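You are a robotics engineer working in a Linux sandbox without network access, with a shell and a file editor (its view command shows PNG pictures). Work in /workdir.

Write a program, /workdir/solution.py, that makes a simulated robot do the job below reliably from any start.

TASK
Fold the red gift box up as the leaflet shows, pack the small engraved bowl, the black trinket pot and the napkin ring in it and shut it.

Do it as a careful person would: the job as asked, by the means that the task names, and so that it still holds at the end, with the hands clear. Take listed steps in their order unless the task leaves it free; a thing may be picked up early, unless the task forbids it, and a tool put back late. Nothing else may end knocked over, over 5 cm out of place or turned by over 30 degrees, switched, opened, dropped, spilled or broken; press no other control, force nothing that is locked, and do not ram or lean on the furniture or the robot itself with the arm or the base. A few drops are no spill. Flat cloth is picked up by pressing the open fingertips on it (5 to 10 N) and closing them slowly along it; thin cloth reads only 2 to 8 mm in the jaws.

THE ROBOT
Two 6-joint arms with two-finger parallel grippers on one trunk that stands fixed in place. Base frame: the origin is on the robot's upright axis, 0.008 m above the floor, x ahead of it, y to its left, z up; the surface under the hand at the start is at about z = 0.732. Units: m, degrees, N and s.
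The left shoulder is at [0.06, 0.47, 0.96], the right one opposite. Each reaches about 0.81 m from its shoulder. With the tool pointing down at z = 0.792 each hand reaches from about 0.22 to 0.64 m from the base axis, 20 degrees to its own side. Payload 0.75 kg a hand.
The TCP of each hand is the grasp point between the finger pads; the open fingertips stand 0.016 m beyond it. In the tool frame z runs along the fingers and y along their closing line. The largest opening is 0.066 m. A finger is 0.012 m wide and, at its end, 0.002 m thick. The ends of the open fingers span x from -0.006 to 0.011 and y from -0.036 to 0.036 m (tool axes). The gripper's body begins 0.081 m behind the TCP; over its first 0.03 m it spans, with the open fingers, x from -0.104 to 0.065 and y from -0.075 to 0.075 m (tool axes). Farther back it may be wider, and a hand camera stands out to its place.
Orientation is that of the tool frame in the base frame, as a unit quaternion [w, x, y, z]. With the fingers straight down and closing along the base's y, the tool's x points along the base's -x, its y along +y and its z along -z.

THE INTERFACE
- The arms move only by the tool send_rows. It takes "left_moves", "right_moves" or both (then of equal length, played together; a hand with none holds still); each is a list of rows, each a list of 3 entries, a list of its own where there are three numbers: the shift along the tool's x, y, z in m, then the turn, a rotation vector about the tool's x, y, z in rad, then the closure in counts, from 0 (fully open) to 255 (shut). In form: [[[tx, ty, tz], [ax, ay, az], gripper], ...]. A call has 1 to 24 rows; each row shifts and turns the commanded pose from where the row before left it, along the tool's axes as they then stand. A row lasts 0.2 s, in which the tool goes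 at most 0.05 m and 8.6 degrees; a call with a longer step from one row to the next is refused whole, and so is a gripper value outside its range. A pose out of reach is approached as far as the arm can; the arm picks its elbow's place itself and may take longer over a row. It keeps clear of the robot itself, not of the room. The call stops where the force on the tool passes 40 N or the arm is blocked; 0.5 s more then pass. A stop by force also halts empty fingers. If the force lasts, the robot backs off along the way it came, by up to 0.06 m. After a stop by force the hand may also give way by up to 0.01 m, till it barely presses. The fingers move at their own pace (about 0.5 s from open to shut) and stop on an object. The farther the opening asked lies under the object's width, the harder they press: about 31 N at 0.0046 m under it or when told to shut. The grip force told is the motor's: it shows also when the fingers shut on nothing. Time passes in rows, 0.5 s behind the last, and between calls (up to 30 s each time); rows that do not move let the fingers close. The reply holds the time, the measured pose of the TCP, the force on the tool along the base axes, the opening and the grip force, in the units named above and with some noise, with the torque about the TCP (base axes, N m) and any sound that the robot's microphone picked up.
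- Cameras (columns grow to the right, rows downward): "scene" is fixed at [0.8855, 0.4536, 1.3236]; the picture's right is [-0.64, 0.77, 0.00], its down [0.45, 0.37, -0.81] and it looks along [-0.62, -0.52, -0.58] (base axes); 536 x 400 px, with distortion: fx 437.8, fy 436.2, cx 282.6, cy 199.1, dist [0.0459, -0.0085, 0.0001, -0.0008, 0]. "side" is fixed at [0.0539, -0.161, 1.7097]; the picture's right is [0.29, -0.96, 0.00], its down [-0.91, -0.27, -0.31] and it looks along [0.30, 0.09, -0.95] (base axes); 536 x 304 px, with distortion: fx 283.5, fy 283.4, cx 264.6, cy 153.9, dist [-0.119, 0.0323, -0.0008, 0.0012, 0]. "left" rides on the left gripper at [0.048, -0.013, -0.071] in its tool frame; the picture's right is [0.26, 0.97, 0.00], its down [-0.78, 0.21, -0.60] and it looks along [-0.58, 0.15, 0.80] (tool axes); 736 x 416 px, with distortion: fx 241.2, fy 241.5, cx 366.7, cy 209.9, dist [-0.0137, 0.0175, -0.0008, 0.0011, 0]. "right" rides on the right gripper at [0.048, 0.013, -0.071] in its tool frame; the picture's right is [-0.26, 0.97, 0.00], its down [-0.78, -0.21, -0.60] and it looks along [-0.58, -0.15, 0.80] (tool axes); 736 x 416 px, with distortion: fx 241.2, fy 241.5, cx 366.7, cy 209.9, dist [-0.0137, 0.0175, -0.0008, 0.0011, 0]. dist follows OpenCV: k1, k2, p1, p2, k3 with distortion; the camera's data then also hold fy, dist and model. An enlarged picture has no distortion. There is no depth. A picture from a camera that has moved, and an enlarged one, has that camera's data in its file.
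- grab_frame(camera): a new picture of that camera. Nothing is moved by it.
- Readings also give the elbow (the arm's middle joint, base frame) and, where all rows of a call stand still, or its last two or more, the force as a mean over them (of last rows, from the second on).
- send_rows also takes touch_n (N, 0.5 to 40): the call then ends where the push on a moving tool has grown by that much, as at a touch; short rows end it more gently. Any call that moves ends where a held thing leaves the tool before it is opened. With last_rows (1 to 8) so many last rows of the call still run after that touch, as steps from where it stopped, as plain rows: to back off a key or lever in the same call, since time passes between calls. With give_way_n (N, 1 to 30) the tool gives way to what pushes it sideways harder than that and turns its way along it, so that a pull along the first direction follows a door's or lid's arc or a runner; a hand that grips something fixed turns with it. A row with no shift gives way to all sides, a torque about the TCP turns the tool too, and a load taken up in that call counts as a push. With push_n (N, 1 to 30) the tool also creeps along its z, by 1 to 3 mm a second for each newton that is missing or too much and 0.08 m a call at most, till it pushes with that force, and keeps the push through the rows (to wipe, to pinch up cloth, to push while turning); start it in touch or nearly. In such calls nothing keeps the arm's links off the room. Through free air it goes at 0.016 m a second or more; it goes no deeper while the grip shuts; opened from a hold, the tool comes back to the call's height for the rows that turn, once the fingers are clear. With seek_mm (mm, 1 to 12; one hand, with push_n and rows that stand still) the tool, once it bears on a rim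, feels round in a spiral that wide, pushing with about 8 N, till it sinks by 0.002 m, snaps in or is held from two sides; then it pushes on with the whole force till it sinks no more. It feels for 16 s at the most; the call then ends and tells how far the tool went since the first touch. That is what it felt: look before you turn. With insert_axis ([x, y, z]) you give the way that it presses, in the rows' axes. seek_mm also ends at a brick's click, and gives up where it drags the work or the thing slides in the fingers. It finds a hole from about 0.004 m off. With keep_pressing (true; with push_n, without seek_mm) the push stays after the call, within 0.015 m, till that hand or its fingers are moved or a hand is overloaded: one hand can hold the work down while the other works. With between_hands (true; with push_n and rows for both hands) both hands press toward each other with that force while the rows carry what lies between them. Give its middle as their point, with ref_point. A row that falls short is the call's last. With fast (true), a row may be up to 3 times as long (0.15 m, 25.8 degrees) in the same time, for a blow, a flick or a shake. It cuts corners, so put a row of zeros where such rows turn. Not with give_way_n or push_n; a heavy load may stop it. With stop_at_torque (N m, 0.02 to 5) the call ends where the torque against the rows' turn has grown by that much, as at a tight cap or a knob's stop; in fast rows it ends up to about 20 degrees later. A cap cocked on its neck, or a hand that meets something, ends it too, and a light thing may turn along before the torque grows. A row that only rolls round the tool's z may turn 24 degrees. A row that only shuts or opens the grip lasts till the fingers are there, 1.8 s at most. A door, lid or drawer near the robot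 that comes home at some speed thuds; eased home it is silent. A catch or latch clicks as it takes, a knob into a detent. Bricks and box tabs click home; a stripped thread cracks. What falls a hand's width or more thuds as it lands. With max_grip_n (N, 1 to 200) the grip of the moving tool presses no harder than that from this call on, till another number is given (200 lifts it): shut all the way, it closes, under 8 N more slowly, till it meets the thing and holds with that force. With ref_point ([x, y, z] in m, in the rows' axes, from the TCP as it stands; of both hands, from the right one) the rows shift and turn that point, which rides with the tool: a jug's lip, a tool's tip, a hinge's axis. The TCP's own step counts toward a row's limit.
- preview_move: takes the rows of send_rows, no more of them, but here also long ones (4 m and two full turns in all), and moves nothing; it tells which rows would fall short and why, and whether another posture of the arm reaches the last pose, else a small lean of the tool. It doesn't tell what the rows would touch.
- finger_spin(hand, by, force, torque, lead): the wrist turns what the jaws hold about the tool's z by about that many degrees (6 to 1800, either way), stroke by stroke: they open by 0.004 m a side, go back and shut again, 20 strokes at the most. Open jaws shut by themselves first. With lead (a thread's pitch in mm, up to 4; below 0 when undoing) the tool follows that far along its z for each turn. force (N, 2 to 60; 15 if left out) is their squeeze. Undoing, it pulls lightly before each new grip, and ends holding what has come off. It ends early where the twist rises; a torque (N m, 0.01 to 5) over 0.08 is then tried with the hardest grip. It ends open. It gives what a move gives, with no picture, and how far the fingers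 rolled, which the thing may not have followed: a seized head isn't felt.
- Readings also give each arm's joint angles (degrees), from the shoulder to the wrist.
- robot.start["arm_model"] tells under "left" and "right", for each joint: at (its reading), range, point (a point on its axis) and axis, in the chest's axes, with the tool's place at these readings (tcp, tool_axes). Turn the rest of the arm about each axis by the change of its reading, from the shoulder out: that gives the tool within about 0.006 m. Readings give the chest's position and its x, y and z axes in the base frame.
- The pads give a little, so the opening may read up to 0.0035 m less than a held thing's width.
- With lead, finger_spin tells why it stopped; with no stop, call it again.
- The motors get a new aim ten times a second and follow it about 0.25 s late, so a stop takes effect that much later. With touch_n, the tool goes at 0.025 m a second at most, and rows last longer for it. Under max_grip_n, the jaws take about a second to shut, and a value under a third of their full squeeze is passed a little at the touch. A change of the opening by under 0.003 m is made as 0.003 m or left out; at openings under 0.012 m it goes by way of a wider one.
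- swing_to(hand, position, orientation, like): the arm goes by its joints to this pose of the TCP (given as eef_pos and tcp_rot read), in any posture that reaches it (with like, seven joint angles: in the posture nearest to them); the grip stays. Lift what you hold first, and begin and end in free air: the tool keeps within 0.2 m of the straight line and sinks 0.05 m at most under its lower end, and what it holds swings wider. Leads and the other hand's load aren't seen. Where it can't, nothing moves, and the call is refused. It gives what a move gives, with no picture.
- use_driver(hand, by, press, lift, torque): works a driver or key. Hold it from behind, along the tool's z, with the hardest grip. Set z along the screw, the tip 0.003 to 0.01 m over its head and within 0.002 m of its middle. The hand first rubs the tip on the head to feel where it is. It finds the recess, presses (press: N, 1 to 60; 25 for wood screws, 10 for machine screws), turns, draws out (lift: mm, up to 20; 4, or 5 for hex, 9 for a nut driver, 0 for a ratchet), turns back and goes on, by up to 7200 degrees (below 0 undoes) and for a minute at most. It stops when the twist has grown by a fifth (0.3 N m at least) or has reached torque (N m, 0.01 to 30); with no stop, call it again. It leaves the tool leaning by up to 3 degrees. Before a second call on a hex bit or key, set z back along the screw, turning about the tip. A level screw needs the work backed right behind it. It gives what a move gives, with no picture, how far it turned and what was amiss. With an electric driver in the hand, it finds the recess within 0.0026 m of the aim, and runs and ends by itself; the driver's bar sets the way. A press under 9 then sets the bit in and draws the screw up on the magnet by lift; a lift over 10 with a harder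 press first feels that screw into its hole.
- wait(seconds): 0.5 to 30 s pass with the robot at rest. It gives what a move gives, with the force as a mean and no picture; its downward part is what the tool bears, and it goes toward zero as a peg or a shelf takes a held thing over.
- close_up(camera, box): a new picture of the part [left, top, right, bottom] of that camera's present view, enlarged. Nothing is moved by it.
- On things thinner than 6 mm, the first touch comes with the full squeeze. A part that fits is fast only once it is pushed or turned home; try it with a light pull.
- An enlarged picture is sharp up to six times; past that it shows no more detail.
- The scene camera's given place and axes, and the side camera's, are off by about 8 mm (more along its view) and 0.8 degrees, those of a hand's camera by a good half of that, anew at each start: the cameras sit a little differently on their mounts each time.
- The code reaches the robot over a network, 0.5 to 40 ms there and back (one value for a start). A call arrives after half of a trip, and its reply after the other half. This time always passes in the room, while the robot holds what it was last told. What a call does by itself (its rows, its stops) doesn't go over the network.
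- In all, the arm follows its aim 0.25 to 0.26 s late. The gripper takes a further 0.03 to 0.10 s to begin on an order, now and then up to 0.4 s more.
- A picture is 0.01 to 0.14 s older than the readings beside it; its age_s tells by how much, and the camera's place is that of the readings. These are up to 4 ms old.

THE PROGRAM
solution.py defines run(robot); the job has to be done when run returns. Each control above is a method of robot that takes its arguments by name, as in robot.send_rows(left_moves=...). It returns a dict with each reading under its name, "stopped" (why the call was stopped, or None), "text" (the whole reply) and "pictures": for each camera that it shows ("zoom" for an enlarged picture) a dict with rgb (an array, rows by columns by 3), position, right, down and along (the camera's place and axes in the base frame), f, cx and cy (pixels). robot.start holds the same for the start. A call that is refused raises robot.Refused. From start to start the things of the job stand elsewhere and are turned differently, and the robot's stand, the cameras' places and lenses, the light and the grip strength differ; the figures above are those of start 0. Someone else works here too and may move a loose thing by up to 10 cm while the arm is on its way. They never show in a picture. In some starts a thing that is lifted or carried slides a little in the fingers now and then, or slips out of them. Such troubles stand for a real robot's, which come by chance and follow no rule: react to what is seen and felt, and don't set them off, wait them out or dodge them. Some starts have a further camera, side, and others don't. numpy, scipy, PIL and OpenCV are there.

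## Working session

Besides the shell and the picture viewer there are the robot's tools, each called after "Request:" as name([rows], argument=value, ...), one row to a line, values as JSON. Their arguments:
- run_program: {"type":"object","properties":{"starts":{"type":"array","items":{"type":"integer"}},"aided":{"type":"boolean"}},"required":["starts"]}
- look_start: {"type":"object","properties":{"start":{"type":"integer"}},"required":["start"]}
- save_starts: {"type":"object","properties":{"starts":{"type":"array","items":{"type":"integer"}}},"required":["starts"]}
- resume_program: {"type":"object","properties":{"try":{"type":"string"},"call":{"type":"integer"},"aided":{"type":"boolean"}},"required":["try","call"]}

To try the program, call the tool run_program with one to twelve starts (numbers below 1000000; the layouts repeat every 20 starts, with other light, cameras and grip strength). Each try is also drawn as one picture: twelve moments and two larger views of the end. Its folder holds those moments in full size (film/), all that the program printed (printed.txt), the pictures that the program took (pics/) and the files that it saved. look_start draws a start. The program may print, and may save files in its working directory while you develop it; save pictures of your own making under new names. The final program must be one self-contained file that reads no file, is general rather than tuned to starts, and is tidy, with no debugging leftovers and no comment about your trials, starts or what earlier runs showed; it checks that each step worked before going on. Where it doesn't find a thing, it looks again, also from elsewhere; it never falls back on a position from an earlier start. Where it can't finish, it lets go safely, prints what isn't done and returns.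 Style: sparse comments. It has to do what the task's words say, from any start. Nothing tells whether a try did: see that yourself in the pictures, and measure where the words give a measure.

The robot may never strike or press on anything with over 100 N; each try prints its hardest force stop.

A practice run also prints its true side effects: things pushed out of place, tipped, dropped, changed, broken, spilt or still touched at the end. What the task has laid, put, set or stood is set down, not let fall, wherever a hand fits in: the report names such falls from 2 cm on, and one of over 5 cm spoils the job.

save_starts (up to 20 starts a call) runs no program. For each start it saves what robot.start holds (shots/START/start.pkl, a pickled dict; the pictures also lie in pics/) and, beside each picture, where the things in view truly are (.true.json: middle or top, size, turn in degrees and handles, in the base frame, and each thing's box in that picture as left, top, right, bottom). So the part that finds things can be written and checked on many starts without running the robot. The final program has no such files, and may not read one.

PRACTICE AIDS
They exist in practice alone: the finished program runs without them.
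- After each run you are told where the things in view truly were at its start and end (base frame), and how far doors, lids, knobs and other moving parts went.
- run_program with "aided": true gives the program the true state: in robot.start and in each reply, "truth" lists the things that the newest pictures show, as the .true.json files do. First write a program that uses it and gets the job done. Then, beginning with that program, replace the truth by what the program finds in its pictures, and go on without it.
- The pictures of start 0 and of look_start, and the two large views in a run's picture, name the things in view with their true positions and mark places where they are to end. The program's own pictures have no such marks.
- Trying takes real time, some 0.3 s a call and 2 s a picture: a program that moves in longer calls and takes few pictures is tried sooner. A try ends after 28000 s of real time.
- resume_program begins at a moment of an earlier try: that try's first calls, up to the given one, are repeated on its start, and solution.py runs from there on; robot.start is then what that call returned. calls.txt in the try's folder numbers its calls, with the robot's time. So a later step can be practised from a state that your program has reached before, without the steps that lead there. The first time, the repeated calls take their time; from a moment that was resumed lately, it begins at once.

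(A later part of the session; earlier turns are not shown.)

```bash
cd /workdir && cat src/i_hands.py
```

```text
from h_items import *  # BUILD-DROP


class Hands(Porter):
    """Moves that touch the card."""

    def tool(self, tip, lean, jaw, offset=0.0):
        """A hand's pose from figures in the box's frame; `tip` places the lowest corner of a fingertip."""
        T = tool(tip, leaning(*lean), jaw, offset)
        return self.frame @ shifted(T, 0.005 * T[:3, 0] * np.clip(10 * T[2, 0], -1, 1))

    def push(self, *force):
        return self.frame[:3, :3] @ np.array(force, float)

    def height(self, arm):
        return lowest(arm.pose, arm.width) - self.frame[2, 3]

    def land(self, arm, level, force):
        """Lower the fingertip onto what lies at `level` and press on it."""
        goal = shifted(arm.goal, Z * (self.frame[2, 3] + level - lowest(arm.goal, arm.opening)))
        self.go(arm, Step(goal, speed=0.004), Step(force=-0.5 * force * Z), Step(force=-force * Z), Step())
        for extra in (3, 6, 9):
            if self.height(arm) < level + 0.002 or np.linalg.norm(arm.force) > 28:
                break
            self.go(arm, Step(force=-(force + extra) * Z))
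        arm.weight = arm.press.copy()

    def hold(self, arm, point, lean, force=22):
        """Pin the card to the table with the shut fingers."""
        self.travel(arm, self.tool(mm(*point, 12), (0, arm.side * lean), -arm.side * X), 0.0)
        self.land(arm, CARD / 2, force)

    def lifting(self, arm):
        """Steps that take the force off where the hand stands, so that it drags nothing, and lift it."""
        return [Step(arm.pose, force=0.4 * arm.press * Z), Step(shifted(arm.pose, 0.004 * Z), force=np.zeros(3)),
                Step(shifted(arm.pose, 0.02 * Z), speed=0.008)]

    def let_go(self, *arms):
        self.play({arm: self.lifting(arm) for arm in arms})

    def back_off(self, arm):
        """Open fingers that hold something, and draw a hand that is low back along them."""
        if self.height(arm) < 0.14:
            if arm.opening < arm.width - 0.001:
                self.grip(arm, min(OPEN, arm.width + 0.016))
            self.go(arm, Step(arm.pose @ pose(None, -0.04 * Z), speed=0.008))

    def shove(self, target, force=13):
        """Press on both ends of the flat blank and take it along."""
        def ease(spot):
            return 0.2 * abs(spot[1]) - abs(min(apply(T, spot)[0] for T in (self.frame, target)) - 0.32)

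        plans = {}
        for arm, ys in ((self.left, (260, 210, 165, 110)), (self.right, (-115, -50))):
            spot = max((mm(x, y, 2) for x in (-70, -35, 0, 35, 75) for y in ys), key=ease)
            tips = [apply(between(self.frame, target, s), spot) for s in np.linspace(0, 1, 5)]
            home = np.cross(Z, unit((arm.shoulder - tips[2]) * [1, 1, 0]))
            for lean in range(0, 31, 3):
                poses = [tool(tip + 0.012 * Z, turn(home, lean) @ -Z, -arm.side * X) for tip in tips]
                if max(map(arm.stretch, poses)) < REACH:
                    break
            else:
                continue
            self.travel(arm, poses[0], 0.0)
            self.land(arm, CARD / 2, force)
            down = arm.goal[:3, 3] - poses[0][:3, 3]
            plans[arm] = [Step(shifted(T, down), force=arm.press + 0.35 * force * unit(b - a), speed=0.006)
                          for T, a, b in zip(poses[1:], tips, tips[1:])] + [Step()]
        self.play(plans)
        self.let_go(*plans)

    def drag(self, target):
        """Take the box along by a side that stands."""
        arm = self.left
        name, sx, lean = ("near_side", -1, 15) if self.angles["near_side"] > 60 else ("far_side", 1, 27)
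        self.travel(arm, self.tool(mm(sx * (96.5 + 0.7 * (90 - self.angles[name])), 55, 36), (0, lean), -X), 0.026)
        self.grip(arm, 0.0)
        self.go(arm, Step(shifted(target @ inv(self.frame) @ arm.pose, 0.001 * Z), speed=0.006), Step())
        self.grip(arm, 0.026)

    def braced(self, arm, steps):
        """Run one hand's steps while the other, which holds the card, meets their sideways force."""
        holder = self.other(arm)
        counter = [Step(force=None if s.force is None else holder.weight - 0.7 * s.force * [1, 1, 0]) for s in steps]
        self.play({arm: steps, holder: counter})

    def polar(self, arm, hinge, axis, finger):
        """Radius and angle of one fingertip about a hinge of the lying card."""
        p = apply(inv(self.frame) @ arm.pose, TIP + finger * arm.width / 2 * Y) - hinge
        out = p @ np.cross(Z, axis)
        return math.hypot(out, p[2]), math.degrees(math.atan2(p[2], out))

    def jaw_for(self, arm, out):
        """Closing direction across a flap's edge that keeps the bulky side of the hand from the other hand."""
        return -arm.side * X if abs(out[0]) > 0.5 else Y

    def lift_flap(self, arm, name, across, length, top, bite):
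        """Catch the edge of a flap that lies flat with one fingertip, pushing with `bite` newtons, and raise it by friction."""
        _, hinge, axis, _ = PANELS[name]
        out, along = np.cross(Z, axis), np.abs(axis)
        jaw = self.jaw_for(arm, out)
        push, sideways, angle, reached = bite + 2, 0.0, 0.0, 0.0

        def at(radius, angle, up=0.0):
            tip = hinge + across * along + radius * (turn(axis, angle) @ out) + (up - 0.001) * Z
            return self.tool(tip, 5 * out[:2], jaw, OPEN / 2 * (jaw @ out))

        def force(angle):
            return self.push(*sideways * along - push * turn(axis, angle) @ out)

        def adjust(angle):
            felt = arm.felt @ self.frame[:3, :3]
            radial = -felt @ out / max(0.5, math.cos(math.radians(angle)))
            return (np.clip(push + 0.8 * (np.interp(angle, [16, 30], [bite, 6]) - radial), 6, bite + 7),
                    np.clip(sideways - 0.7 * felt @ along, -4, 4))

        self.travel(arm, at(length + 0.005, 0, 0.01), OPEN)
        self.land(arm, -CARD / 2, 7)
        down = arm.press.copy()
        self.braced(arm, [Step(at(length, 0, -0.001), force=force(0) + down, speed=0.001), Step()])
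        self.braced(arm, [Step(force=force(0) + s * down) for s in (1, 0.8, 0.6, 0.4, 0.2, 0)])
        hinge = hinge + out * np.clip(self.polar(arm, hinge, axis, jaw @ out)[0] - length, -0.006, 0.006)
        while reached < top and angle < top + 25:
            speed = 0.003 if angle else 0.001
            angle += math.degrees((0.008 if angle else 0.005) / length)
            self.braced(arm, [Step(at(length, angle), force=force(angle), speed=speed)])
            radius, there = self.polar(arm, hinge, axis, jaw @ out)
            if radius < length - 0.0065:
                break
            reached = there
            push, sideways = adjust(there)
        self.braced(arm, [Step(at(length + 0.005, max(reached, 8) + 4), force=np.zeros(3), speed=0.002),
                          Step(at(length + 0.014, max(reached, 8)), speed=0.005)])
        self.angles[name] = max(0.0, 0.5 * (reached - 10))

    def sweep_flap(self, name, across, length, top, lean, outward):
        """Push a flap that stands off the table from outside with one finger's pad, over to `top`, and let it set."""
        arm = self.left
        _, hinge, axis, _ = PANELS[name]
        out = np.cross(Z, axis)
        jaw, lean = self.jaw_for(arm, out), outward * out[:2] + lean * np.abs(axis[:2])

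        def at(angle, off=0.0):
            R = turn(axis, angle)
            edge = R @ (length * out - (CARD / 2 + off) * Z)
            tip = edge - 0.01 * R @ out if angle > 80 else edge - 0.01 * Z
            tip[2] = max(tip[2], 0.001)
            return self.tool(hinge + across * np.abs(axis) + tip, lean, jaw, OPEN / 2 * (jaw @ out))

        def force(angle):
            R = turn(axis, angle)
            return self.push(*angle / 28 * R[:, 2] * [1, 1, angle > 90] - np.interp(angle, [40, 70], [5, 0]) * R @ out)

        start = max(8, self.angles[name] - 3)
        angles = np.linspace(start, top, math.ceil((top - start) / 10) + 1)
        self.travel(arm, shifted(at(start), 0.01 * self.push(*out)), OPEN, clear=0.075)
        self.braced(arm, [Step(at(a), force=force(a), speed=0.004 if a < 60 else 0.006) for a in angles] + [Step()])
        self.rest(7)
        self.braced(arm, [Step(at(a, 0.002), force=np.zeros(3), speed=0.01) for a in np.linspace(top, 55, 10)])
        self.angles[name] = 0.64 * (top - 10)

    def fold_ear(self, arm, sx):
        """Swing an ear of a standing side round with the outer finger, pushing low down."""
        def at(x, y, opening=OPEN):
            T = self.tool(mm(sx * (x - 500 * opening), arm.side * y, 10), (0, arm.side * 11), -arm.side * X)
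            return Step(T, opening, speed=0.007)

        self.travel(arm, at(121, 123).T, OPEN)
        self.go(arm, at(98, 125), at(82, 122), at(67, 114), at(57, 100), at(54, 80), at(55, 62), at(61, 53), Step())
        self.rest(6)
        # Leaving toward the middle draws the side upright.
        self.go(arm, at(46, 54, 0.055), at(35, 66, 0.04), at(30, 85, 0.03))

    def right_side(self, sx):
        """Push a side that leans out upright."""
        arm = self.right

        def at(x, push=0):
            return Step(self.tool(mm(sx * (x - 33), -62, 38), (0, -14), X), force=self.push(-sx * push, 0, 0), speed=0.004)

        self.travel(arm, at(125).T, OPEN, clear=0.11)
        self.braced(arm, [at(96, 5), Step(), Step()])
        self.rest(7)
        self.braced(arm, [at(112)])
        self.angles["far_side" if sx > 0 else "near_side"] = 87.0

    def push_front(self):
        """Get under the lifted inner wall and push the front wall up by it."""
        def at(y, z, push=0):
            return Step(self.tool(mm(0, y, z), (0, -28), Y), 0.0, self.push(0, push, 0), 0.004)

        self.travel(self.right, at(-209, 1).T, 0.0)
        self.braced(self.right, [at(-197, 1, 4), at(-189, 21, 4), at(-175, 48, 3), at(-133, 84, 2), at(-101, 93, 2),
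                                 at(-80, 93, 1), at(-105, 90), at(-135, 80), at(-165, 65)])
        self.angles.update(front=35, top=5, inner=17)

    def crease_top(self):
        """Break the stiff crease at the front wall's top, with the pads keeping the crease beside it straight."""
        arm = self.right

        def at(front, top, opening=0.0, off=0.0):
            along = turn(-X, front + top) @ Y
            tip = -HALF_Y * Y - WALL * turn(-X, front) @ Y + (0.002 - off) * along
            return Step(self.frame @ tool(tip, along, Y), opening, speed=0.006)

        front, top = self.angles["front"] + 5, 0.5 * (self.angles["top"] + self.angles["inner"])
        self.travel(arm, at(front, top, off=0.07).T, 0.056, clear=0.11)
        self.go(arm, at(front, top, 0.056), at(52, 3, 0.02), Step())
        self.grip(arm, 0.0)
        self.go(arm, at(35, 35), at(20, 70), at(8, 100), at(4, 122), Step())
        self.rest(7)
        self.go(arm, at(10, 90), at(18, 66))
        self.grip(arm, 0.04)
        self.go(arm, at(18, 66, 0.04, 0.07))
        self.angles.update(front=16, top=58, inner=16)

    def roll_front(self):
        """Raise the front wall with one finger and bring the inner wall down over the ears with the other."""
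        def at(front, up, lean, opening=66, down=0):
            tip = turn(-X, front) @ mm(20, -up, -1.6) - HALF_Y * Y
            return Step(self.tool(tip, (0, -lean), Y, -opening / 2000), opening / 1000, self.push(0, front / 60, -down), 0.004)

        start = self.angles["front"] - 7 if self.angles["front"] > 35 else 2
        self.travel(self.right, at(start, 75, 42 + start / 8).T, OPEN, clear=0.11)
        self.braced(self.right, [at(front, 45, 42 + front / 8) for front in np.linspace(start, 82, 8)])
        self.braced(self.right, [at(82, 45, 52, 42), at(82, 44, 25, 38), at(79, 40, 2, 42, 2), at(86, 38, 0, 28, 2),
                                 at(86, 28, 0, 28, 4), at(86, 17, 0, 28, 4)])

    def rock_wall(self):
        """Pinch the rolled wall and rock it, so that its tabs ride over the floor to their slots."""
        arm = self.right
        for tilt in (10, 12, 14, 14, 14):
            self.grip(arm, 0.0)
            if arm.width < 0.005:
                break
            upright = pose(arm.goal[:3, :3], arm.pose[:3, 3])
            self.go(arm, *[Step(about(apply(upright, TIP), self.frame[:3, 0], angle) @ upright, force=np.zeros(3), speed=0.004)
                           for angle in (tilt, tilt, tilt, tilt, -4, -4, 0, 0)])
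            if arm.width < 0.0105:
                return self.go(arm, arm.pose)
            self.rest(3)
            self.grip(arm, 0.03)
        raise Failed("the inner wall won't lie against the front wall")

    def seat_tabs(self, heard):
        """Press on the top of the pinched wall with the other hand till the tabs click home."""
        left, right = self.left, self.right
        self.let_go(left)
        wall = apply(inv(self.frame) @ right.pose, TIP) * Y
        self.travel(left, self.tool(wall + mm(-72, 3, 68), (-21, 12), 0.45 * Y - X), 0.0, clear=0.07)
        self.land(left, 0.057, 14)
        for force in (26, 29, 32, 32, 32, 32):
            home = self.clicks > heard
            self.grip(right, 0.0, 5)
            while -left.press[2] < force and np.linalg.norm(left.force) < 31:
                self.go(left, Step(force=left.press - 3 * Z))
            self.rest(5)
            if home:
                break
            self.grip(right, 0.0)
        self.grip(right, 0.034)
        self.let_go(left)

    def hold_wall(self, y, lean, force):
        """Press on the top of the finished front wall, with the fingertips across its creases."""
        self.travel(self.right, self.tool(mm(0, y, 66), (0, -lean), X), 0.0, clear=0.075)
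        self.land(self.right, WALL + CARD / 2, force)

    def crease_back(self):
        """Raise the back wall by the lid's near wing, which leaves the lid's own crease straight."""
        arm, tilt = self.left, self.angles["near_wing"] - 90
        T = self.tool(mm(-92 + 0.44 * tilt, 205, 25), (0, 0), -X)
        T = about(apply(T, TIP), self.frame[:3, 1], tilt) @ about(apply(T, TIP), self.frame[:3, 0], -36) @ T

        def at(back):
            return about(apply(self.frame, HALF_Y * Y), self.frame[:3, 0], back) @ T

        self.travel(arm, at(self.angles["back"]), 0.026)
        self.grip(arm, 0.0)
        self.go(arm, *[Step(at(back), speed=0.008) for back in np.linspace(self.angles["back"], 56, 9)])
        self.rest(7)
        self.go(arm, *[Step(at(back), speed=0.008) for back in (42, 28)])
        self.grip(arm, 0.026)
        self.go(arm, arm.goal @ pose(None, -0.05 * Z))

    def on_lid(self, back, lid, out=None, lean=None, down=0, speed=0.008):
        """A step for the left fingertip: on the lid's outside, `out` mm from its crease, or else under its far edge."""
        T = panel_poses(np.eye(4), {"back": back, "lid": lid})["lid"]
        tip = apply(T, mm(0, 139.7 + out, -1.6)) if out else apply(T, mm(0, 304.8, 0)) - 0.035 * Z
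        lean = lean or np.interp(tip[2], [0.02, 0.12], [32, 42])
        return Step(self.tool(tip, (-8, lean), Y), 0.0, -down * Z, speed)

    def raise_lid(self):
        """Push the back wall upright by the lid's far edge."""
        arm, back = self.left, self.angles["back"] + 0.75 * self.angles["lid"]
        steps = [self.on_lid(b, min(10, b / 4)) for b in np.linspace(back - 3, 60, 6)]
        self.travel(arm, shifted(steps[0].T, self.push(0, 0.025, 0)), 0.0, clear=self.tallest + 0.02)
        self.go(arm, *steps, self.on_lid(75, 14, 135), self.on_lid(88, 16, 135))

    def on_tuck(self, lid, tuck):
        T = panel_poses(np.eye(4), {"back": 88, "lid": lid, "tuck": tuck})["tuck"]
        tip = apply(T, mm(0, 333, -1.6)) - mm(0, 9.3, 3.7)
        return Step(self.tool(tip, (0, -22), X), 0.0, self.push(0, 2.5, 0), 0.003)

    def tuck_in(self):
        """Fold the upright lid down while the right hand steers its flap in behind the front wall."""
        left, right = self.left, self.right

        def lid(angle, down):
            return [self.on_lid(88, angle, 60, 35, down, 0.003), Step()]

        self.go(left, self.on_lid(88, 34, 130, 45), self.on_lid(88, 47, 130, 45, 0, 0.005),
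                self.on_lid(88, 58, 130, 42, 0, 0.005), self.on_lid(88, 64, 110, 38, 1, 0.003), *lid(69, 3))
        self.go(right, *self.lifting(right)[:2], self.tool(mm(0, -106, 62), (0, -35), X),
                self.tool(mm(0, -104, 82), (0, -22), X), self.on_tuck(69, 90), self.on_tuck(69, 105), Step())
        self.play({right: [self.on_tuck(75, 105), Step(), self.on_tuck(79, 103)], left: lid(75, 3) + lid(79, 3) + lid(82, 5)})
        self.go(right, Step(self.tool(mm(0, -115, 66), (0, -22), X), force=np.zeros(3)))
        self.go(left, *lid(92, 4), *lid(92, 9), *lid(92, 14))
        self.rest(7)
        self.let_go(left)
```

```bash
cd /workdir && cat src/a_geom.py src/b_model.py src/d_arm.py
```

```text
import collections
import contextlib
import functools
import itertools
import math
import re

import cv2
import numpy as np
from scipy.signal import fftconvolve
from scipy.spatial import cKDTree
from scipy.spatial.transform import Rotation

HANDS = ("left", "right")
X, Y, Z = np.eye(3)


def unit(v):
    v = np.asarray(v, float)
    return v / max(np.linalg.norm(v), 1e-12)


def rot(w):
    return cv2.Rodrigues(np.asarray(w, float))[0]


def rotvec(R):
    return Rotation.from_matrix(R).as_rotvec()


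def turn(axis, degrees):
    return rot(np.asarray(axis, float) * math.radians(degrees))


def pose(R=None, p=(0, 0, 0)):
    T = np.eye(4)
    if R is not None:
        T[:3, :3] = R
    T[:3, 3] = p
    return T


def inv(T):
    return pose(T[:3, :3].T, -T[:3, :3].T @ T[:3, 3])


def apply(T, points):
    return np.asarray(points, float) @ T[:3, :3].T + T[:3, 3]


def twist(x):
    return pose(rot(x[3:6]), x[:3])


def about(point, axis, degrees):
    R = turn(axis, degrees)
    return pose(R, point - R @ point)


def shifted(T, by):
    return pose(None, by) @ T


def bearing(v, zero=X):
    """Degrees from `zero` round to v, seen from above."""
    return math.degrees(math.atan2(np.cross(zero, v)[2], zero[:2] @ v[:2]))


def between(A, B, s):
    R = A[:3, :3] @ rot(s * rotvec(A[:3, :3].T @ B[:3, :3]))
    return pose(R, A[:3, 3] + s * (B[:3, 3] - A[:3, 3]))


def gap(A, B):
    """Distance (m) and angle (degrees) between two poses."""
    return (np.linalg.norm(A[:3, 3] - B[:3, 3]),
            math.degrees(np.linalg.norm(rotvec(A[:3, :3].T @ B[:3, :3]))))


class Chain:
    """Kinematics of one arm in the base frame; angles in degrees."""

    def __init__(self, model, chest):
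        real = [i for i, a in enumerate(model["axis"]) if np.linalg.norm(a) > 0.5]
        self.real = real
        self.at = np.array(model["at"], float)[real]
        self.range = np.array(model["range"], float)[real]
        self.point = np.array(model["point"], float)[real] + chest
        self.axis = np.array([unit(model["axis"][i]) for i in real])
        U, _, V = np.linalg.svd(np.array(model["tool_axes"], float).T)
        self.tool = pose(U @ V, np.array(model["tcp"]) + chest)

    def links(self, q):
        T, points, axes = np.eye(4), [], []
        for p, a, d in zip(self.point, self.axis, q - self.at):
            points.append(T[:3, :3] @ p + T[:3, 3])
            axes.append(T[:3, :3] @ a)
            T = T @ about(p, a, d)
        return T @ self.tool, np.array(points), np.array(axes)

    def fk(self, q):
        return self.links(q)[0]

    def jacobian(self, q):
        T, points, axes = self.links(q)
        return T, np.vstack([np.cross(axes, T[:3, 3] - points).T, axes.T])

    def ik(self, goal, q):
        q = np.array(q, float)
        for _ in range(40):
            T, J = self.jacobian(q)
            e = np.r_[goal[:3, 3] - T[:3, 3], rotvec(goal[:3, :3] @ T[:3, :3].T)]
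            if np.abs(e).max() < 2e-5:
                return q, True
            step = np.degrees(np.linalg.solve(J.T @ J + 1e-5 * np.eye(6), J.T @ e))
            q = np.clip(q + step * min(1.0, 20 / np.abs(step).max()), *self.range.T)
        return q, False
from a_geom import *  # BUILD-DROP


# The blank in its own frame: x toward the far side wall, y toward the lid, z up, origin mid-floor.
CARD = 0.0032
HALF_X, HALF_Y, WALL = 0.0965, 0.0865, 0.0532


def mirrored(half):
    return half + [(-x, y) for x, y in reversed(half)]


def blank_panels():
    """name: (parent, hinge point, hinge axis, outline); outlines in mm."""
    panels = {
        "floor": (None, (0, 0), X, mirrored([(96.5, -86.5), (96.5, 86.5)])),
        "front": ("floor", (0, -86.5), -X, mirrored([(96.5, -86.5), (98, -93), (98, -139.7)])),
        "top": ("front", (0, -139.7), -X, mirrored([(93.4, -139.7), (93.2, -146.3)])),
        "inner": ("top", (0, -146.3), -X, mirrored(
            [(93.2, -146.3), (90.3, -195.8), (70.7, -195.8), (68.2, -198.7), (37.9, -198.7), (35, -195.8)])),
        "back": ("floor", (0, 86.5), X, mirrored([(97, 86.5), (97, 139.7)])),
        "lid": ("back", (0, 139.7), X, mirrored(
            [(93.7, 139.7), (93.7, 145.3), (92, 145.3), (92, 296), (93.7, 296), (93.7, 303.2)])),
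        "tuck": ("lid", (0, 303.2), X, mirrored([(88, 303.2), (76.3, 347.6)])),
    }
    for tag, s in (("far", 1), ("near", -1)):
        def flip(points, t=1):
            return [(s * x, t * y) for x, y in points]
        ear = [(100, 83.2), (100, 142.2), (137.3, 142.2), (147.6, 122.4), (147.6, 83.2)]
        wing = [(92, 145.3), (101.6, 146.7), (110.2, 152.2), (120, 162.8), (129, 176.4), (138, 194.5),
                (138, 277.7), (93.7, 296), (92, 296)]
        side = [(96.5, -83.2), (149.7, -83.2), (149.7, 83.2), (96.5, 83.2)]
        panels[tag + "_side"] = ("floor", (s * 96.5, 0), -s * Y, flip(side))
        panels[tag + "_front_ear"] = (tag + "_side", (0, -83.2), -X, flip(ear, -1))
        panels[tag + "_back_ear"] = (tag + "_side", (0, 83.2), X, flip(ear))
        panels[tag + "_wing"] = ("lid", (s * 92, 0), -s * Y, flip(wing))
    return {k: (parent, np.array([*hinge, 0.0]) / 1000, axis, np.array(outline, float) / 1000)
            for k, (parent, hinge, axis, outline) in panels.items()}


PANELS = blank_panels()
NAMES = list(PANELS)
FOLDS = NAMES[1:]
SLOTS = [np.array([(s * 35, -82.5), (s * 71.6, -82.5), (s * 71.6, -77.5), (s * 35, -77.5)]) / 1000 for s in (1, -1)]


def inside(polygon, points):
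    x, y = points[:, :1], points[:, 1:2]
    (x0, y0), (x1, y1) = polygon.T, np.roll(polygon, -1, 0).T
    crosses = ((y0 > y) != (y1 > y)) & (x < x0 + (y - y0) * (x1 - x0) / (y1 - y0 + 1e-12))
    return crosses.sum(1) % 2 == 1


def edge_samples(step=0.004):
    """Points along both faces' borders: panel number, point, outward normal, and whether the card is cut there."""
    samples = []
    for i, ring, sense in [(i, PANELS[k][3], 1) for i, k in enumerate(NAMES)] + [(0, s, -1) for s in SLOTS]:
        for a, b in zip(ring, np.roll(ring, -1, 0)):
            count = int(np.linalg.norm(b - a) / step)
            if count < 2:
                continue
            points = a + (b - a) * ((np.arange(count) + 0.5) / count)[:, None]
            out = unit([b[1] - a[1], a[0] - b[0]])
            if inside(ring, points[:1] + 1e-4 * out)[0] == (sense > 0):
                out = -out
            joined = np.any([inside(PANELS[k][3], points + 5e-4 * out) for k in NAMES if k != NAMES[i]], 0)
            samples += [(i, [*p, z], [*out, 0], not crease) for p, crease in zip(points, joined)
                        for z in (CARD / 2, -CARD / 2)]
    return map(np.array, zip(*samples))


def face_samples(outline, step=0.005):
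    points = np.mgrid[tuple(slice(a + 1e-4, b, step) for a, b in zip(outline.min(0), outline.max(0)))].reshape(2, -1).T
    return np.pad(points[inside(outline, points)], ((0, 0), (0, 1)))


EDGE_OWNER, EDGE_POINT, EDGE_NORMAL, EDGE_CUT = edge_samples()
FACES = {k: face_samples(PANELS[k][3]) for k in NAMES}


def panel_poses(frame, angles):
    poses = {"floor": frame}
    for k in FOLDS:
        parent, hinge, axis, _ = PANELS[k]
        poses[k] = poses[parent] @ about(hinge, axis, angles.get(k, 0.0))
    return poses


def carried(poses, owners=EDGE_OWNER, points=EDGE_POINT):
    """Where points of the flat blank are once their panels stand at these poses."""
    T = np.array([poses[k] for k in NAMES])[owners]
    return np.einsum("nij,nj->ni", T[:, :3, :3], points) + T[:, :3, 3]
from c_vision import *  # BUILD-DROP


TIP = np.array([0.0025, 0.0, 0.016])
OPEN = 0.066
WRIST, REACH = 0.2, 0.56
PLATE = np.array([0.165, np.inf, 0.83])
# Per joint: stiffness (N m per degree), friction's play (degrees), and play and sag per N m of weight borne.
STIFFNESS = np.array([3.0, 4.2, 3.5, 0.6, 0.8, 0.5])
PLAY = np.array([0.165, 0.46, 0.39, 0.17, 0.21, 0.22])
LOADED_PLAY = np.array([0, 0.1, 0, 0, 0, 0])
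SAG = np.array([0, 0.21, 0.08, 0.5, 0.3, 0])


class Failed(Exception):
    pass


class Lost(Failed):
    pass


def mm(*p):
    return np.array(p, float) / 1000


def leaning(dx, dy):
    """Direction of the fingers when the hand leans toward +x by dx and toward +y by dy degrees."""
    return -unit([math.tan(math.radians(dx)), math.tan(math.radians(dy)), 1])


def lowest(T, opening):
    """Height of the lowest corner of the fingertips."""
    return apply(T, [TIP + [x, y * opening / 2, 0] for x in (-0.005, 0.005) for y in (1, -1)])[:, 2].min()


def tool(tip, along, jaw, offset=0.0):
    """Tool pose with the fingers along `along`, closing along `jaw`, and the tip point `offset` up the jaw at `tip`."""
    z = unit(along)
    y = unit(jaw - z * (np.asarray(jaw) @ z))
    R = np.c_[np.cross(y, z), y, z]
    return pose(R, np.asarray(tip) - R @ (TIP + offset * Y))


def read_pose(reply, hand):
    w, x, y, z = reply[hand + "_tcp_rot"]
    return pose(Rotation.from_quat([x, y, z, w]).as_matrix(), reply[hand + "_eef_pos"])


class Arm:
    """One arm: the motors' readings, their calibration and the pose last commanded."""

    def __init__(self, start, hand):
        self.hand, self.side = hand, 1 if hand == "left" else -1
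        self.chain = Chain(start["arm_model"][hand], np.array(start["chest position"]))
        self.shoulder = self.chain.point[1]
        self.offsets = np.zeros(6)
        self.nominal_mount = inv(self.chain.tool) @ camera_reading(start["pictures"][hand])
        self.mount = self.nominal_mount.copy()
        self.update(start)
        self.command, self.adrift = read_pose(start, hand), True
        self.opening = OPEN
        self.relax()

    def relax(self):
        """Aim at where the hand is, with no force."""
        self.aim, self.lead, self.press, self.weight = self.q.copy(), np.zeros(6), np.zeros(3), np.zeros(3)

    def update(self, reply):
        joints = np.array(reply[self.hand + "_joint angles"], float)[self.chain.real]
        self.q = self.chain.ik(read_pose(reply, self.hand), joints)[0]
        self.width = reply[self.hand + "_width"]
        self.force = np.array(reply[self.hand + "_force"])

    @property
    def pose(self):
        return self.chain.fk(self.q + self.offsets)

    @property
    def goal(self):
        return self.chain.fk(self.aim + self.offsets)

    def joints(self, T, seed=None):
        q, ok = self.chain.ik(T, (self.aim if seed is None else seed) + self.offsets)
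        return q - self.offsets, ok and q[2] > 17

    def stretch(self, T):
        return np.linalg.norm(apply(T, -WRIST * Z) - self.shoulder)

    def posture(self, T):
        """The joints for T with the wrist bent down and rolled least from where it is, or None."""
        way = T[:3, 3] - self.shoulder
        waist = self.aim[0] + self.chain.axis[0, 2] * bearing(way, apply(self.goal, -WRIST * Z) - self.shoulder)
        ends = [self.joints(T, np.r_[waist, self.aim[1:3], 0, 70, roll]) for roll in (-120, 0, 120)]
        ends = [q for q, ok in ends if ok and q[4] > 10 and abs(q[5]) < 172]
        return min(ends, key=lambda q: abs(q[5] - self.aim[5]), default=None)

    def loads(self, q):
        """Joint torques from the arm's weight, and per newton pushed at the fingertip."""
        T, points, axes = self.chain.links(q)
        elbow, wrist = points[2], points[4]
        masses = [(1, 0.8, 0.7 * elbow + 0.3 * points[1]), (2, 0.32, 0.65 * elbow + 0.35 * wrist),
                  (3, 0.41, 0.15 * elbow + 0.85 * wrist), (4, 0.12, wrist + 0.045 * T[:3, 2]),
                  (5, 0.6, apply(T, [-0.012, 0, -0.1]))]
        weight = sum(9.81 * mass * (np.cross(Z, place - points) * axes).sum(1) * (np.arange(6) <= link)
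                     for link, mass, place in masses)
        return weight, np.cross(axes, apply(T, TIP) - points)

    def lead_to(self, T, force):
        """The command that brings the tool to T, each joint led through its friction, and presses with `force`."""
        q, ok = self.joints(T)
        if not ok:
            raise Failed(f"the {self.hand} arm can't reach {np.round(T[:3, 3], 3)}")
        self.lead = np.clip(self.lead + (q - self.aim) / 0.08, -1, 1)
        self.aim = q
        weight, levers = self.loads(q)
        return self.chain.fk(q + self.lead * (PLAY + LOADED_PLAY * np.abs(weight)) - SAG * weight
                             + levers @ force / STIFFNESS)

    @property
    def felt(self):
        """The force that the fingertip exerts, from how far the joints trail their command."""
        weight, levers = self.loads(self.q)
        trail = self.chain.ik(self.command, self.q)[0] - self.q + SAG * weight
        play = PLAY + LOADED_PLAY * np.abs(weight)
        return np.linalg.lstsq(levers / (STIFFNESS * play)[:, None], trail / play, rcond=None)[0]


class Step:
    """A waypoint of one hand; what is left out stays as it was."""

    def __init__(self, T=None, opening=None, force=None, speed=0.025):
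        self.T, self.opening, self.force, self.speed = T, opening, force, speed


class Mover:
    def __init__(self, robot):
        self.robot = robot
        self.arms = {hand: Arm(robot.start, hand) for hand in HANDS}
        self.left, self.right = self.arms.values()
        self.clicks = 0

    def other(self, arm):
        return self.right if arm is self.left else self.left

    def took(self, reply):
        self.reply = reply
        self.clicks += reply["text"].count("click")
        for arm in self.arms.values():
            arm.update(reply)
            if reply["stopped"] or "out of reach" in reply["text"]:
                arm.command, arm.adrift = read_pose(reply, arm.hand), True
        return reply

    def swing(self, arm, T):
        """Go by the joints, after which the commanded pose is known again."""
        q, _ = arm.joints(T, arm.q)
        command = arm.chain.fk(q)
        x, y, z, w = Rotation.from_matrix(command[:3, :3]).as_quat()
        like = np.zeros(7)
        like[arm.chain.real] = q
        self.took(self.robot.swing_to(hand=arm.hand, position=command[:3, 3].tolist(), orientation=[w, x, y, z],
                                      like=like.tolist()))
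        arm.command, arm.adrift = command, False
        arm.relax()

    def play(self, plans, carrying=False):
        """Run the hands through their lists of steps, side by side."""
        try:
            track = list(self.commands(plans))
            while track:
                track = self.send(track)
                stop = self.reply["stopped"]
                if stop and (carrying or "left the tool" not in stop) or "out of reach" in self.reply["text"]:
                    raise Failed(stop or "a pose was out of reach")
        except Failed:
            for arm in plans:
                arm.relax()
            raise

    def commands(self, plans):
        for i in range(max(map(len, plans.values()))):
            legs = {}
            for arm, steps in plans.items():
                step = steps[i] if i < len(steps) else Step()
                start = arm.goal
                legs[arm] = (start, start if step.T is None else step.T, arm.opening,
                             arm.opening if step.opening is None else step.opening, arm.press,
                             arm.press if step.force is None else np.asarray(step.force, float), step.speed)
            count = max(max(1, math.ceil(gap(a, b)[0] / speed), math.ceil(gap(a, b)[1] / min(7, 500 * speed)))
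                        for a, b, *_, speed in legs.values())
            for s in np.arange(1, count + 1) / count:
                row = {arm: (arm.command, arm.opening) for arm in self.arms.values()}
                for arm, (a, b, open0, open1, press0, press1, _) in legs.items():
                    arm.opening, arm.press = open0 + s * (open1 - open0), press0 + s * (press1 - press0)
                    row[arm] = arm.lead_to(between(a, b, s), arm.press), arm.opening
                yield row

    def send(self, track):
        """Send as much of a track of commands as one call takes, and return the part that didn't run."""
        rows, done, counts = {arm: [] for arm in track[0]}, 0, []
        while done < len(track) and len(counts) < 24:
            counts.append(done)
            ways = [gap(arm.command, T) for arm, (T, _) in track[done].items()]
            parts = max(math.ceil(max(distance / 0.049, angle / 8.4, 1e-9)) for distance, angle in ways)
            for arm, (T, opening) in track[done].items():
                there = between(arm.command, T, 1 / parts)
                row, arm.command = inv(arm.command) @ there, there
                rows[arm].append([row[:3, 3].tolist(), rotvec(row[:3, :3]).tolist(), round(255 * (1 - opening / OPEN))])
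            done += parts == 1
        reply = self.took(self.robot.send_rows(**{arm.hand + "_moves": r for arm, r in rows.items()}))
        row = re.search(r"row (\d+)", reply["stopped"] or "")
        return track[counts[int(row[1]) - 1] if row else done:]

    def go(self, arm, *steps, carrying=False):
        self.play({arm: [s if isinstance(s, Step) else Step(s) for s in steps]}, carrying)

    def grip(self, arm, opening, most=200):
        arm.opening = opening
        row = [[0, 0, 0], [0, 0, 0], round(255 * (1 - opening / OPEN))]
        self.took(self.robot.send_rows(**{arm.hand + "_moves": [row] * 2}, max_grip_n=most))

    def rest(self, seconds):
        self.took(self.robot.wait(seconds=seconds))

    def shot(self, arm):
        return Shot(self.robot.grab_frame(camera=arm.hand)["pictures"][arm.hand], arm)
```

```bash
cd /workdir && cat src/c_vision.py src/e_track.py src/f_find.py
```

```text
from b_model import *  # BUILD-DROP


# Cross-sections of a finger from its tip back, in the tool's frame with y from the closing face.
FINGER = np.array([[(x, y, z) for x in xs for y in ys] for z, xs, ys in (
    (16, (-2.5, 7.5), (0, 2)), (-29, (-18, 17), (2, 22)), (-45, (-25, 22), (4, 60)), (-64, (-30, 30), (4, 60)))]) / 1000


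def sample(image, pixels):
    pixels = pixels.astype(np.float32)
    return cv2.remap(image, pixels[..., 0], pixels[..., 1], cv2.INTER_LINEAR, borderMode=cv2.BORDER_REPLICATE)


def camera_reading(picture):
    U, _, V = np.linalg.svd(np.array([picture["right"], picture["down"], picture["along"]]).T)
    return pose(U @ V, picture["position"])


class Shot:
    """A picture from a hand's camera, with the joint readings that go with it."""

    def __init__(self, picture, arm):
        self.arm = arm
        self.q = arm.chain.ik(camera_reading(picture) @ inv(arm.nominal_mount), arm.q)[0]
        self.f = np.array([picture["f"], picture.get("fy", picture["f"])])
        self.centre = np.array([picture["cx"], picture["cy"]])
        self.dist = np.array(picture.get("dist", np.zeros(5)), float)
        self.rgb = cv2.GaussianBlur(picture["rgb"].astype(np.float32), (0, 0), 0.8)
        r, g, b = np.moveaxis(self.rgb, 2, 0)
        self.redness = r - np.maximum(g, b)
        self.red = np.clip((self.redness / (r + 10) - 0.2) / 0.2, 0, 1)
        self.width = arm.width

    def fingers(self):
        """Mask of the hand's own fingers and the picture's margin."""
        mask = np.pad(np.zeros(np.subtract(self.red.shape, 2), np.float32), 1, constant_values=1)
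        for side in (1, -1):
            sections = apply(inv(self.arm.mount), (FINGER + self.width / 2 * Y) * [1, side, 1])
            px = (sections[..., :2] / np.maximum(sections[..., 2:], 0.004) * self.f + self.centre).astype(np.int32)
            for a, b in zip(px, px[1:]):
                cv2.fillConvexPoly(mask, cv2.convexHull(np.vstack([a, b])), 1)
        return cv2.dilate(mask, np.ones((5, 5)))

    def hidden(self):
        """The same with the other dark parts of the robot."""
        dark = (self.red < 0.5) & (self.rgb.max(2) < 70) | (self.rgb.max(2) < 40)
        dark = cv2.morphologyEx(dark.astype(np.float32), cv2.MORPH_OPEN, np.ones((9, 9)))
        return np.maximum(self.fingers, cv2.dilate(dark, np.ones((5, 5))))

    @property
    def camera(self):
        return self.arm.chain.fk(self.q + self.arm.offsets) @ self.arm.mount

    def pixels(self, points):
        """Pixels of points given in the camera's frame."""
        x, y = np.moveaxis(points[..., :2] / np.maximum(points[..., 2:], 1e-4), -1, 0)
        r2 = np.minimum(x * x + y * y, 4.0)
        k1, k2, p1, p2, k3 = self.dist
        x, y = np.clip(x, -9, 9), np.clip(y, -9, 9)
        radial = 1 + r2 * (k1 + r2 * (k2 + r2 * k3))
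        return np.stack([x * radial + 2 * p1 * x * y + p2 * (r2 + 2 * x * x),
                         y * radial + p1 * (r2 + 2 * y * y) + 2 * p2 * x * y], -1) * self.f + self.centre

    def lookup(self, image, points):
        """What a layer of the picture shows at a grid of points in the room, and whether each is in sight."""
        px = self.pixels(apply(inv(self.camera), points))
        return sample(image, px), sample(self.fingers, px) < 0.1
from d_arm import *  # BUILD-DROP


ANCESTRY = np.zeros((len(NAMES), len(FOLDS)))
for _i, _k in enumerate(NAMES):
    while _k != "floor":
        ANCESTRY[_i, FOLDS.index(_k)] = 1
        _k = PANELS[_k][0]


def first_hit(poses, origin, points):
    """For the ray to each point, where it first meets the card (1 at the point itself, inf if nowhere)."""
    nearest = np.full(len(points), np.inf)
    for k, T in poses.items():
        o, d = apply(inv(T), origin), (points - origin) @ T[:3, :3]
        s = (math.copysign(CARD / 2, o[2]) - o[2]) / (d[:, 2] + 1e-12)
        flat = o[:2] + s[:, None] * d[:, :2]
        hit = (s > 0) & inside(PANELS[k][3], flat)
        if k == "floor":
            hit &= ~(inside(SLOTS[0], flat) | inside(SLOTS[1], flat))
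        nearest[hit] = np.minimum(nearest[hit], s[hit])
    return nearest


def red_borders(shot, poses, reach, chosen):
    """The edge samples that should show as borders of red, with their pixels and the way out of the red."""
    cam = shot.camera
    eye, to_cam = cam[:3, 3], inv(cam)
    P = carried(poses)
    index = np.flatnonzero(chosen & (sample(shot.hidden, shot.pixels(apply(to_cam, P))[None])[0] < 0.5))
    P, owners, local = P[index], EDGE_OWNER[index], EDGE_POINT[index]
    px, depth = shot.pixels(apply(to_cam, P)), apply(to_cam, P)[:, 2]
    out = carried(poses, owners, local + EDGE_NORMAL[index]) - P
    face = carried(poses, owners, local + np.sign(local * Z)) - P
    along, ray = np.cross(face, out), (eye - P) / np.linalg.norm(eye - P, axis=1)[:, None]
    rim = EDGE_CUT[index] & (CARD * (ray * out).sum(1) * shot.f[0] / depth > 1.5)
    away = np.cross(along, ray)
    away *= (np.sign((away * np.where(rim[:, None], -face, out)).sum(1)) * depth / shot.f[0]
             / (np.linalg.norm(away, axis=1) + 1e-9))[:, None]
    beyond = max(2.0, 0.5 * reach) + rim[:, None] * CARD * shot.f[0] / depth[:, None]
    on, within, without = first_hit(poses, eye, np.vstack([P, P - 2 * away, P + beyond * away])).reshape(3, -1)
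    ok = (rim | ((ray * face).sum(1) > 0.1)) & (on > 1 - 0.003 / depth) & np.isfinite(within)
    ok &= np.isinf(without) | rim & (reach <= 6)
    n = (shot.pixels(apply(to_cam, P + 1e-4 * along)) - px)[:, ::-1] * [1, -1]
    n *= (np.sign(((shot.pixels(apply(to_cam, P + away)) - px) * n).sum(1)) / np.linalg.norm(n, axis=1))[:, None]
    return index[ok], px[ok], n[ok]


def find_edges(shot, poses, reach, chosen=True):
    """Match them with borders in the picture up to `reach` pixels off: samples, pixels, normals, number sought."""
    index, px, n = red_borders(shot, poses, reach, chosen)
    if len(index) == 0:
        return index, px, n, 0
    s = np.arange(-reach - 1, reach + 1.01, 0.5)
    line = px[:, None] + n[:, None] * s[None, :, None]
    profile = sample(shot.redness, line)
    drop = profile[:, :-4] - profile[:, 4:]
    drop[sample(shot.hidden, line)[:, 2:-2] > 0.1] = 0
    best = np.argmax(drop * (1 - 0.3 * (s[2:-2] / reach) ** 2), 1)
    i, k = np.arange(len(best)), np.clip(best, 1, drop.shape[1] - 2)
    a, b, c = drop[i, k - 1], drop[i, k], drop[i, k + 1]
    found = (b > 10) & (k == best) & (np.minimum(a, c) > 0)
    shift = s[2:-2][k] + 0.5 * np.clip(0.5 * (a - c) / (a - 2 * b + c - 1e-6), -1, 1)
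    return index[found], (px + n * shift[:, None])[found], n[found], len(index)


def edge_residuals(shot, cam, poses, match):
    """Pixel distances of the matches, their points, and the gradient with respect to each point."""
    index, target, n, _ = match
    P, to_cam = carried(poses)[index], inv(cam)
    r, *moved = (((shot.pixels(apply(to_cam, P + 1e-5 * d)) - target) * n).sum(1) for d in (0, X, Y, Z))
    return r, P, (np.array(moved) - r).T / 1e-5


def by_motion(P, g, T):
    """Change of the residuals as their points move by a twist in the frame T."""
    return np.c_[g @ T[:3, :3], np.cross(P - T[:3, 3], g) @ T[:3, :3]]


def by_turns(P, g, points, axes):
    return np.einsum("nji,ni->nj", np.cross(axes[None], P[:, None] - points[None]), g) * math.pi / 180


def robust(r, floor=0.5):
    scale = max(floor, 1.5 * np.median(np.abs(r)))
    return 1 / (scale * (1 + (r / (1.5 * scale)) ** 2)) ** 2


def add_shot(H, b, J, own, r, slack):
    """Add one picture to the normal equations; its camera, with Jacobian `own`, may be off by about `slack`."""
    w = robust(r)[:, None] / 3
    link = J.T @ (own * w) @ np.linalg.inv(own.T @ (own * w) + np.diag([1, 1, 1, 0.1, 0.1, 0.1]) / slack ** 2)
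    weighted = (J.T - link @ own.T) * w.T
    return H + weighted @ J, b + weighted @ r


def fit_fingers(shots):
    """The camera's place on the hand, from the outline of the open fingers: a twist and its information matrix."""
    shot, arm = shots[0], shots[0].arm
    image = np.mean([shot.rgb[..., 0] for shot in shots], 0)
    lines = [((7.5, 1.85, 16), (0.2, 0.445, -1), (1, 0.5, 0.4), 3, 30), ((7.5, 0, 16), (-1, 0, 0), (0, -1, 1), 2, 8),
             ((-2.5, 0, 16), (-0.34, 0.1, -1), (-1, -1, 0.2), 3, 30)]
    rows = np.array([[(np.array(p) + t * np.array(d)) / 1000 + arm.width / 2 * Y, d, out]
                     for p, d, out, a, b in lines for t in np.linspace(a, b, 10)])
    P, along, out = np.moveaxis(np.vstack([rows, rows * [1, -1, 1]]), 1, 0)
    x, prior = np.zeros(6), np.eye(6) / 0.005 ** 2
    for reach in (35, 25, 15, 8, 4, 3):
        cam = arm.nominal_mount @ twist(x)
        px, ahead, beside, *moved = (shot.pixels(apply(inv(cam), P + 1e-5 * d)) for d in (0, along, out, X, Y, Z))
        n = (ahead - px)[:, ::-1] * [1, -1]
        n *= (np.sign(((beside - px) * n).sum(1)) / np.linalg.norm(n, axis=1))[:, None]
        s = np.arange(-reach - 1, reach + 1.01, 0.25)
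        profile = sample(image, px[:, None] + n[:, None] * s[None, :, None])
        rise = profile[:, 8:] - profile[:, :-8]
        best = (rise / (profile[:, :-8] + 20) if reach > 6 else rise).argmax(1)
        ok = rise[np.arange(len(best)), best] > 12
        r = -s[4:-4][best][ok]
        J = -by_motion(P, np.array([((m - px) * n).sum(1) for m in moved]).T / 1e-5, cam)[ok]
        step = np.zeros(6)
        for _ in range(8):
            w = robust(r + J @ step, 0.3)
            H = J.T @ (J * w[:, None]) + prior
            step = -np.linalg.solve(H, J.T @ (w * r) + prior @ x)
        x += step
    return x, np.linalg.inv(np.linalg.inv(H) * 4 + np.diag([2e-4] * 3 + [5e-4] * 3) ** 2)


def calibrate(shots, frame, reaches=(40, 30, 20, 12, 8, 5, 3, 3, 2)):
    """Fit the flat blank's place, the joints' offsets and the cameras' mounts to all the shots at once."""
    arms = list(dict.fromkeys(shot.arm for shot in shots))
    spread = np.array([0.05, 0.05, 0.03, 1e-4, 1e-4, 0.3] + ([0.02] * 6 + [0.8, 0.6, 0.7, 2.5, 2.2, 2.5]) * len(arms))
    mounts = [inv(arm.nominal_mount) @ arm.mount for arm in arms]
    x = np.hstack([np.zeros(6)] + [np.r_[T[:3, 3], rotvec(T[:3, :3]), arm.offsets] for arm, T in zip(arms, mounts)])
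    first = {arm: 6 + 12 * i for i, arm in enumerate(arms)}
    poses = panel_poses(frame, {})
    for reach in reaches:
        matches = [find_edges(shot, poses, reach) for shot in shots]
        for _ in range(3):
            H, b, errors = np.diag(1 / spread ** 2), x / spread ** 2, []
            for arm, i in first.items():
                mount, sure = arm.seen_mount
                H[i:i + 6, i:i + 6] += sure
                b[i:i + 6] += sure @ (x[i:i + 6] - mount)
            for shot, match in zip(shots, matches):
                if len(match[0]) < 20:
                    errors.append(np.inf)
                    continue
                T, points, axes = shot.arm.chain.links(shot.q + shot.arm.offsets)
                cam = T @ shot.arm.mount
                r, P, g = edge_residuals(shot, cam, poses, match)
                i, J = first[shot.arm], np.zeros((len(r), len(x)))
                J[:, :6] = by_motion(P, g, poses["floor"])
                J[:, i:i + 6] = own = -by_motion(P, g, cam)
                J[:, i + 6:i + 12] = -by_turns(P, g, points, axes)
                H, b = add_shot(H, b, J, own, r, 3e-4)
                errors.append(np.median(np.abs(r)))
            x -= np.linalg.solve(H, b)
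            poses = panel_poses(frame @ twist(x[:6]), {})
            for arm, i in first.items():
                arm.mount, arm.offsets = arm.nominal_mount @ twist(x[i:i + 6]), x[i + 6:i + 12].copy()
    return poses["floor"], np.array(errors)


def track(shots, frame, angles, doubts, reaches):
    """Fit the box's place and, within their `doubts`, its folds; also gives the share of its edges that were found."""
    spread = np.array([0.02, 0.02, 1e-5, 1e-5, 1e-5, 0.1] + [doubts.get(k, 0.01) for k in FOLDS])
    x = np.zeros(len(spread))

    def state():
        return frame @ twist(x[:6]), {k: angles[k] + change for k, change in zip(FOLDS, x[6:])}

    for reach in reaches:
        matches = [find_edges(shot, panel_poses(*state()), reach) for shot in shots]
        for _ in range(3):
            poses = panel_poses(*state())
            hinges = np.array([apply(poses[k], PANELS[k][1]) for k in FOLDS])
            axes = np.array([poses[k][:3, :3] @ PANELS[k][2] for k in FOLDS])
            H, b = np.diag(1 / spread ** 2), x / spread ** 2
            for shot, match in zip(shots, matches):
                if len(match[0]) >= 10:
                    r, P, g = edge_residuals(shot, shot.camera, poses, match)
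                    J = np.c_[by_motion(P, g, poses["floor"]), by_turns(P, g, hinges, axes) * ANCESTRY[EDGE_OWNER[match[0]]]]
                    H, b = add_shot(H, b, J, -by_motion(P, g, shot.camera), r, 5e-4)
            x -= np.linalg.solve(H, b)
    return *state(), sum(len(match[0]) for match in matches) / (10 + sum(match[3] for match in matches))


def search_fold(shots, frame, angles, name):
    """The folds, to some degrees, with which most of a flap's edges are found."""
    chosen = ANCESTRY[EDGE_OWNER, FOLDS.index(name)] > 0
    rolls = [{"top": top, "inner": inner} for top, inner in ROLLS] if name == "front" else [{}]
    states = [[{**angles, **roll, name: angle} for angle in range(-20 if "ear" in name else 0, 126, 4)] for roll in rolls]

    def score(state):
        poses = panel_poses(frame, state)
        return sum(len(match[0]) - 0.5 * match[3] for match in (find_edges(shot, poses, 3, chosen) for shot in shots))

    i, j = peak(np.array([np.convolve(np.pad(list(map(score, row)), 1, "edge"), [1, 2, 1], "valid") for row in states]))
    return states[i][j]


def search_lid(shots, frame, angles):
    """The angles of back wall and lid at which the box covers the red of the pictures best."""
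    reds = [((2 * shot.red - 1) * (1 - shot.fingers))[::2, ::2] for shot in shots]
    views = [inv(shot.camera) for shot in shots]

    def cover(back, lid):
        poses = panel_poses(frame, {**angles, "back": back, "lid": lid})
        outlines = [PANELS[k][3] @ T[:3, :2].T + T[:3, 3] for k, T in poses.items()]
        score = 0
        for shot, view, red in zip(shots, views, reds):
            mask = np.zeros(red.shape, np.uint8)
            pixels = np.round(shot.pixels(apply(view, np.vstack(outlines))) / 2).astype(np.int32)
            for corners in np.split(pixels, np.cumsum([len(outline) for outline in outlines[:-1]])):
                cv2.fillPoly(mask, [corners], 1)
            score += red[mask > 0].sum()
        return score

    back, lid = max(itertools.product(range(0, 91, 10), range(0, 91, 10)), key=lambda pair: cover(*pair))
    return max(itertools.product(range(back - 12, min(back + 13, 91), 2), range(lid - 14, lid + 15, 2)),
               key=lambda pair: cover(*pair))
from e_track import *  # BUILD-DROP


RIM_HEIGHT = 0.022
LEAFLET_HALF, LEAFLET_LEAN = 0.21, 20


def grid(xs, ys, z=0.0):
    x, y = np.meshgrid(xs, ys, indexing="ij")
    return np.stack([x, y, np.full(x.shape, z)], -1)


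def blend(layers, seen, doubt=0.3):
    """Mean over the pictures that show each point, drawn toward zero where few do."""
    return sum(layer * ok for layer, ok in zip(layers, seen)) / (sum(seen) + doubt)


def peak(score):
    return np.unravel_index(np.argmax(score), score.shape)


def find_box(shots, height, angles):
    """The rough place of the box, and how much of its outline from above is filled with red."""
    step = 0.004
    points = grid(np.arange(0.1, 0.8, step), np.arange(-0.6, 0.8, step), height)
    reds, seen = zip(*(shot.lookup((2 * shot.red - 1) * (1 - shot.hidden), points) for shot in shots))
    red = blend(reds, seen).astype(np.float32) * (points[..., 0] > PLATE[0])
    found = []
    for yaw in range(-180, 180, 3):
        shape = np.zeros((201, 201), np.float32)
        for name, T in panel_poses(pose(turn(Z, yaw)), angles).items():
            corners = (PANELS[name][3] @ T[:2, :2].T + T[:2, 3]) / step + 100
            cv2.fillPoly(shape, [np.round(corners[:, ::-1]).astype(np.int32)], 1)
        score = cv2.filter2D(red, -1, shape / shape.sum(), borderType=cv2.BORDER_CONSTANT)
        found.append((pose(turn(Z, yaw), points[peak(score)]), score.max()))
    return max(found, key=lambda match: match[1])


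def contours(shots, points, faint, skip_card=False):
    """The edges on which the pictures agree in a level plane, as complex numbers of twice their angle."""
    slopes, seen = [], []
    for shot in shots:
        colour, ok = shot.lookup(shot.rgb, points)
        if skip_card:
            ok &= shot.lookup(shot.red, points)[0] < 0.5
        colour = cv2.GaussianBlur(np.log(colour + 15), (0, 0), 0.8)
        gx, gy = np.gradient(2 * colour - colour.mean(2, keepdims=True), axis=(0, 1))
        slopes.append(((gx + 1j * gy) ** 2).sum(2) / ((gx ** 2 + gy ** 2).sum(2) + faint ** 2))
        seen.append(cv2.blur(ok * 1.0, (7, 7)) > 0.99)
    return blend(slopes, seen)


def find_line(shots, xs, ys, height, length, most):
    """A frame at the middle of the clearest straight edge near the work, within `most` degrees of the y axis."""
    step = xs[1] - xs[0]
    points = grid(xs, ys, height)
    edges = contours(shots, points, 0.04, skip_card=True)
    span = np.arange(-round(length / 2 / step), round(length / 2 / step) + 1) * step
    found = []
    for yaw in np.arange(-most, most, 0.7):
        local = grid(span, span) @ turn(Z, yaw)
        line = np.exp(-(local[..., 0] / step) ** 2) * (np.abs(local[..., 1]) < length / 2)
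        score = fftconvolve((edges * np.exp(-2j * math.radians(yaw))).real, line / line.sum(), "same")
        score -= np.abs(points[..., 0] - 0.4)
        found.append((score.max(), pose(turn(Z, yaw), points[peak(score)])))
    return max(found, key=lambda match: match[0])[1]


def find_rims(shots, xs, ys, height, least=0.5):
    """Round rims of an item's size, best first: (score, centre, radius)."""
    step = xs[1] - xs[0]
    points = grid(xs, ys, height)
    edges = contours(shots, points, 0.07)
    radii = np.arange(0.018, 0.035, step / 2)
    span = np.arange(-round(0.04 / step), round(0.04 / step) + 1) * step
    spoke = span[:, None] + 1j * span
    scores = []
    for radius in radii:
        ring = np.exp(-((np.abs(spoke) - radius) / step) ** 2)
        scores.append(fftconvolve(edges, ring / ring.sum() * np.exp(-2j * np.angle(spoke)), "same").real)
    scores, rims = np.array(scores), []
    while scores.max() > least:
        k, i, j = peak(scores)
        rims.append((scores[k, i, j], points[i, j], radii[k]))
        scores[:, np.linalg.norm(points - points[i, j], axis=2) < 0.036] = 0
    return rims
```

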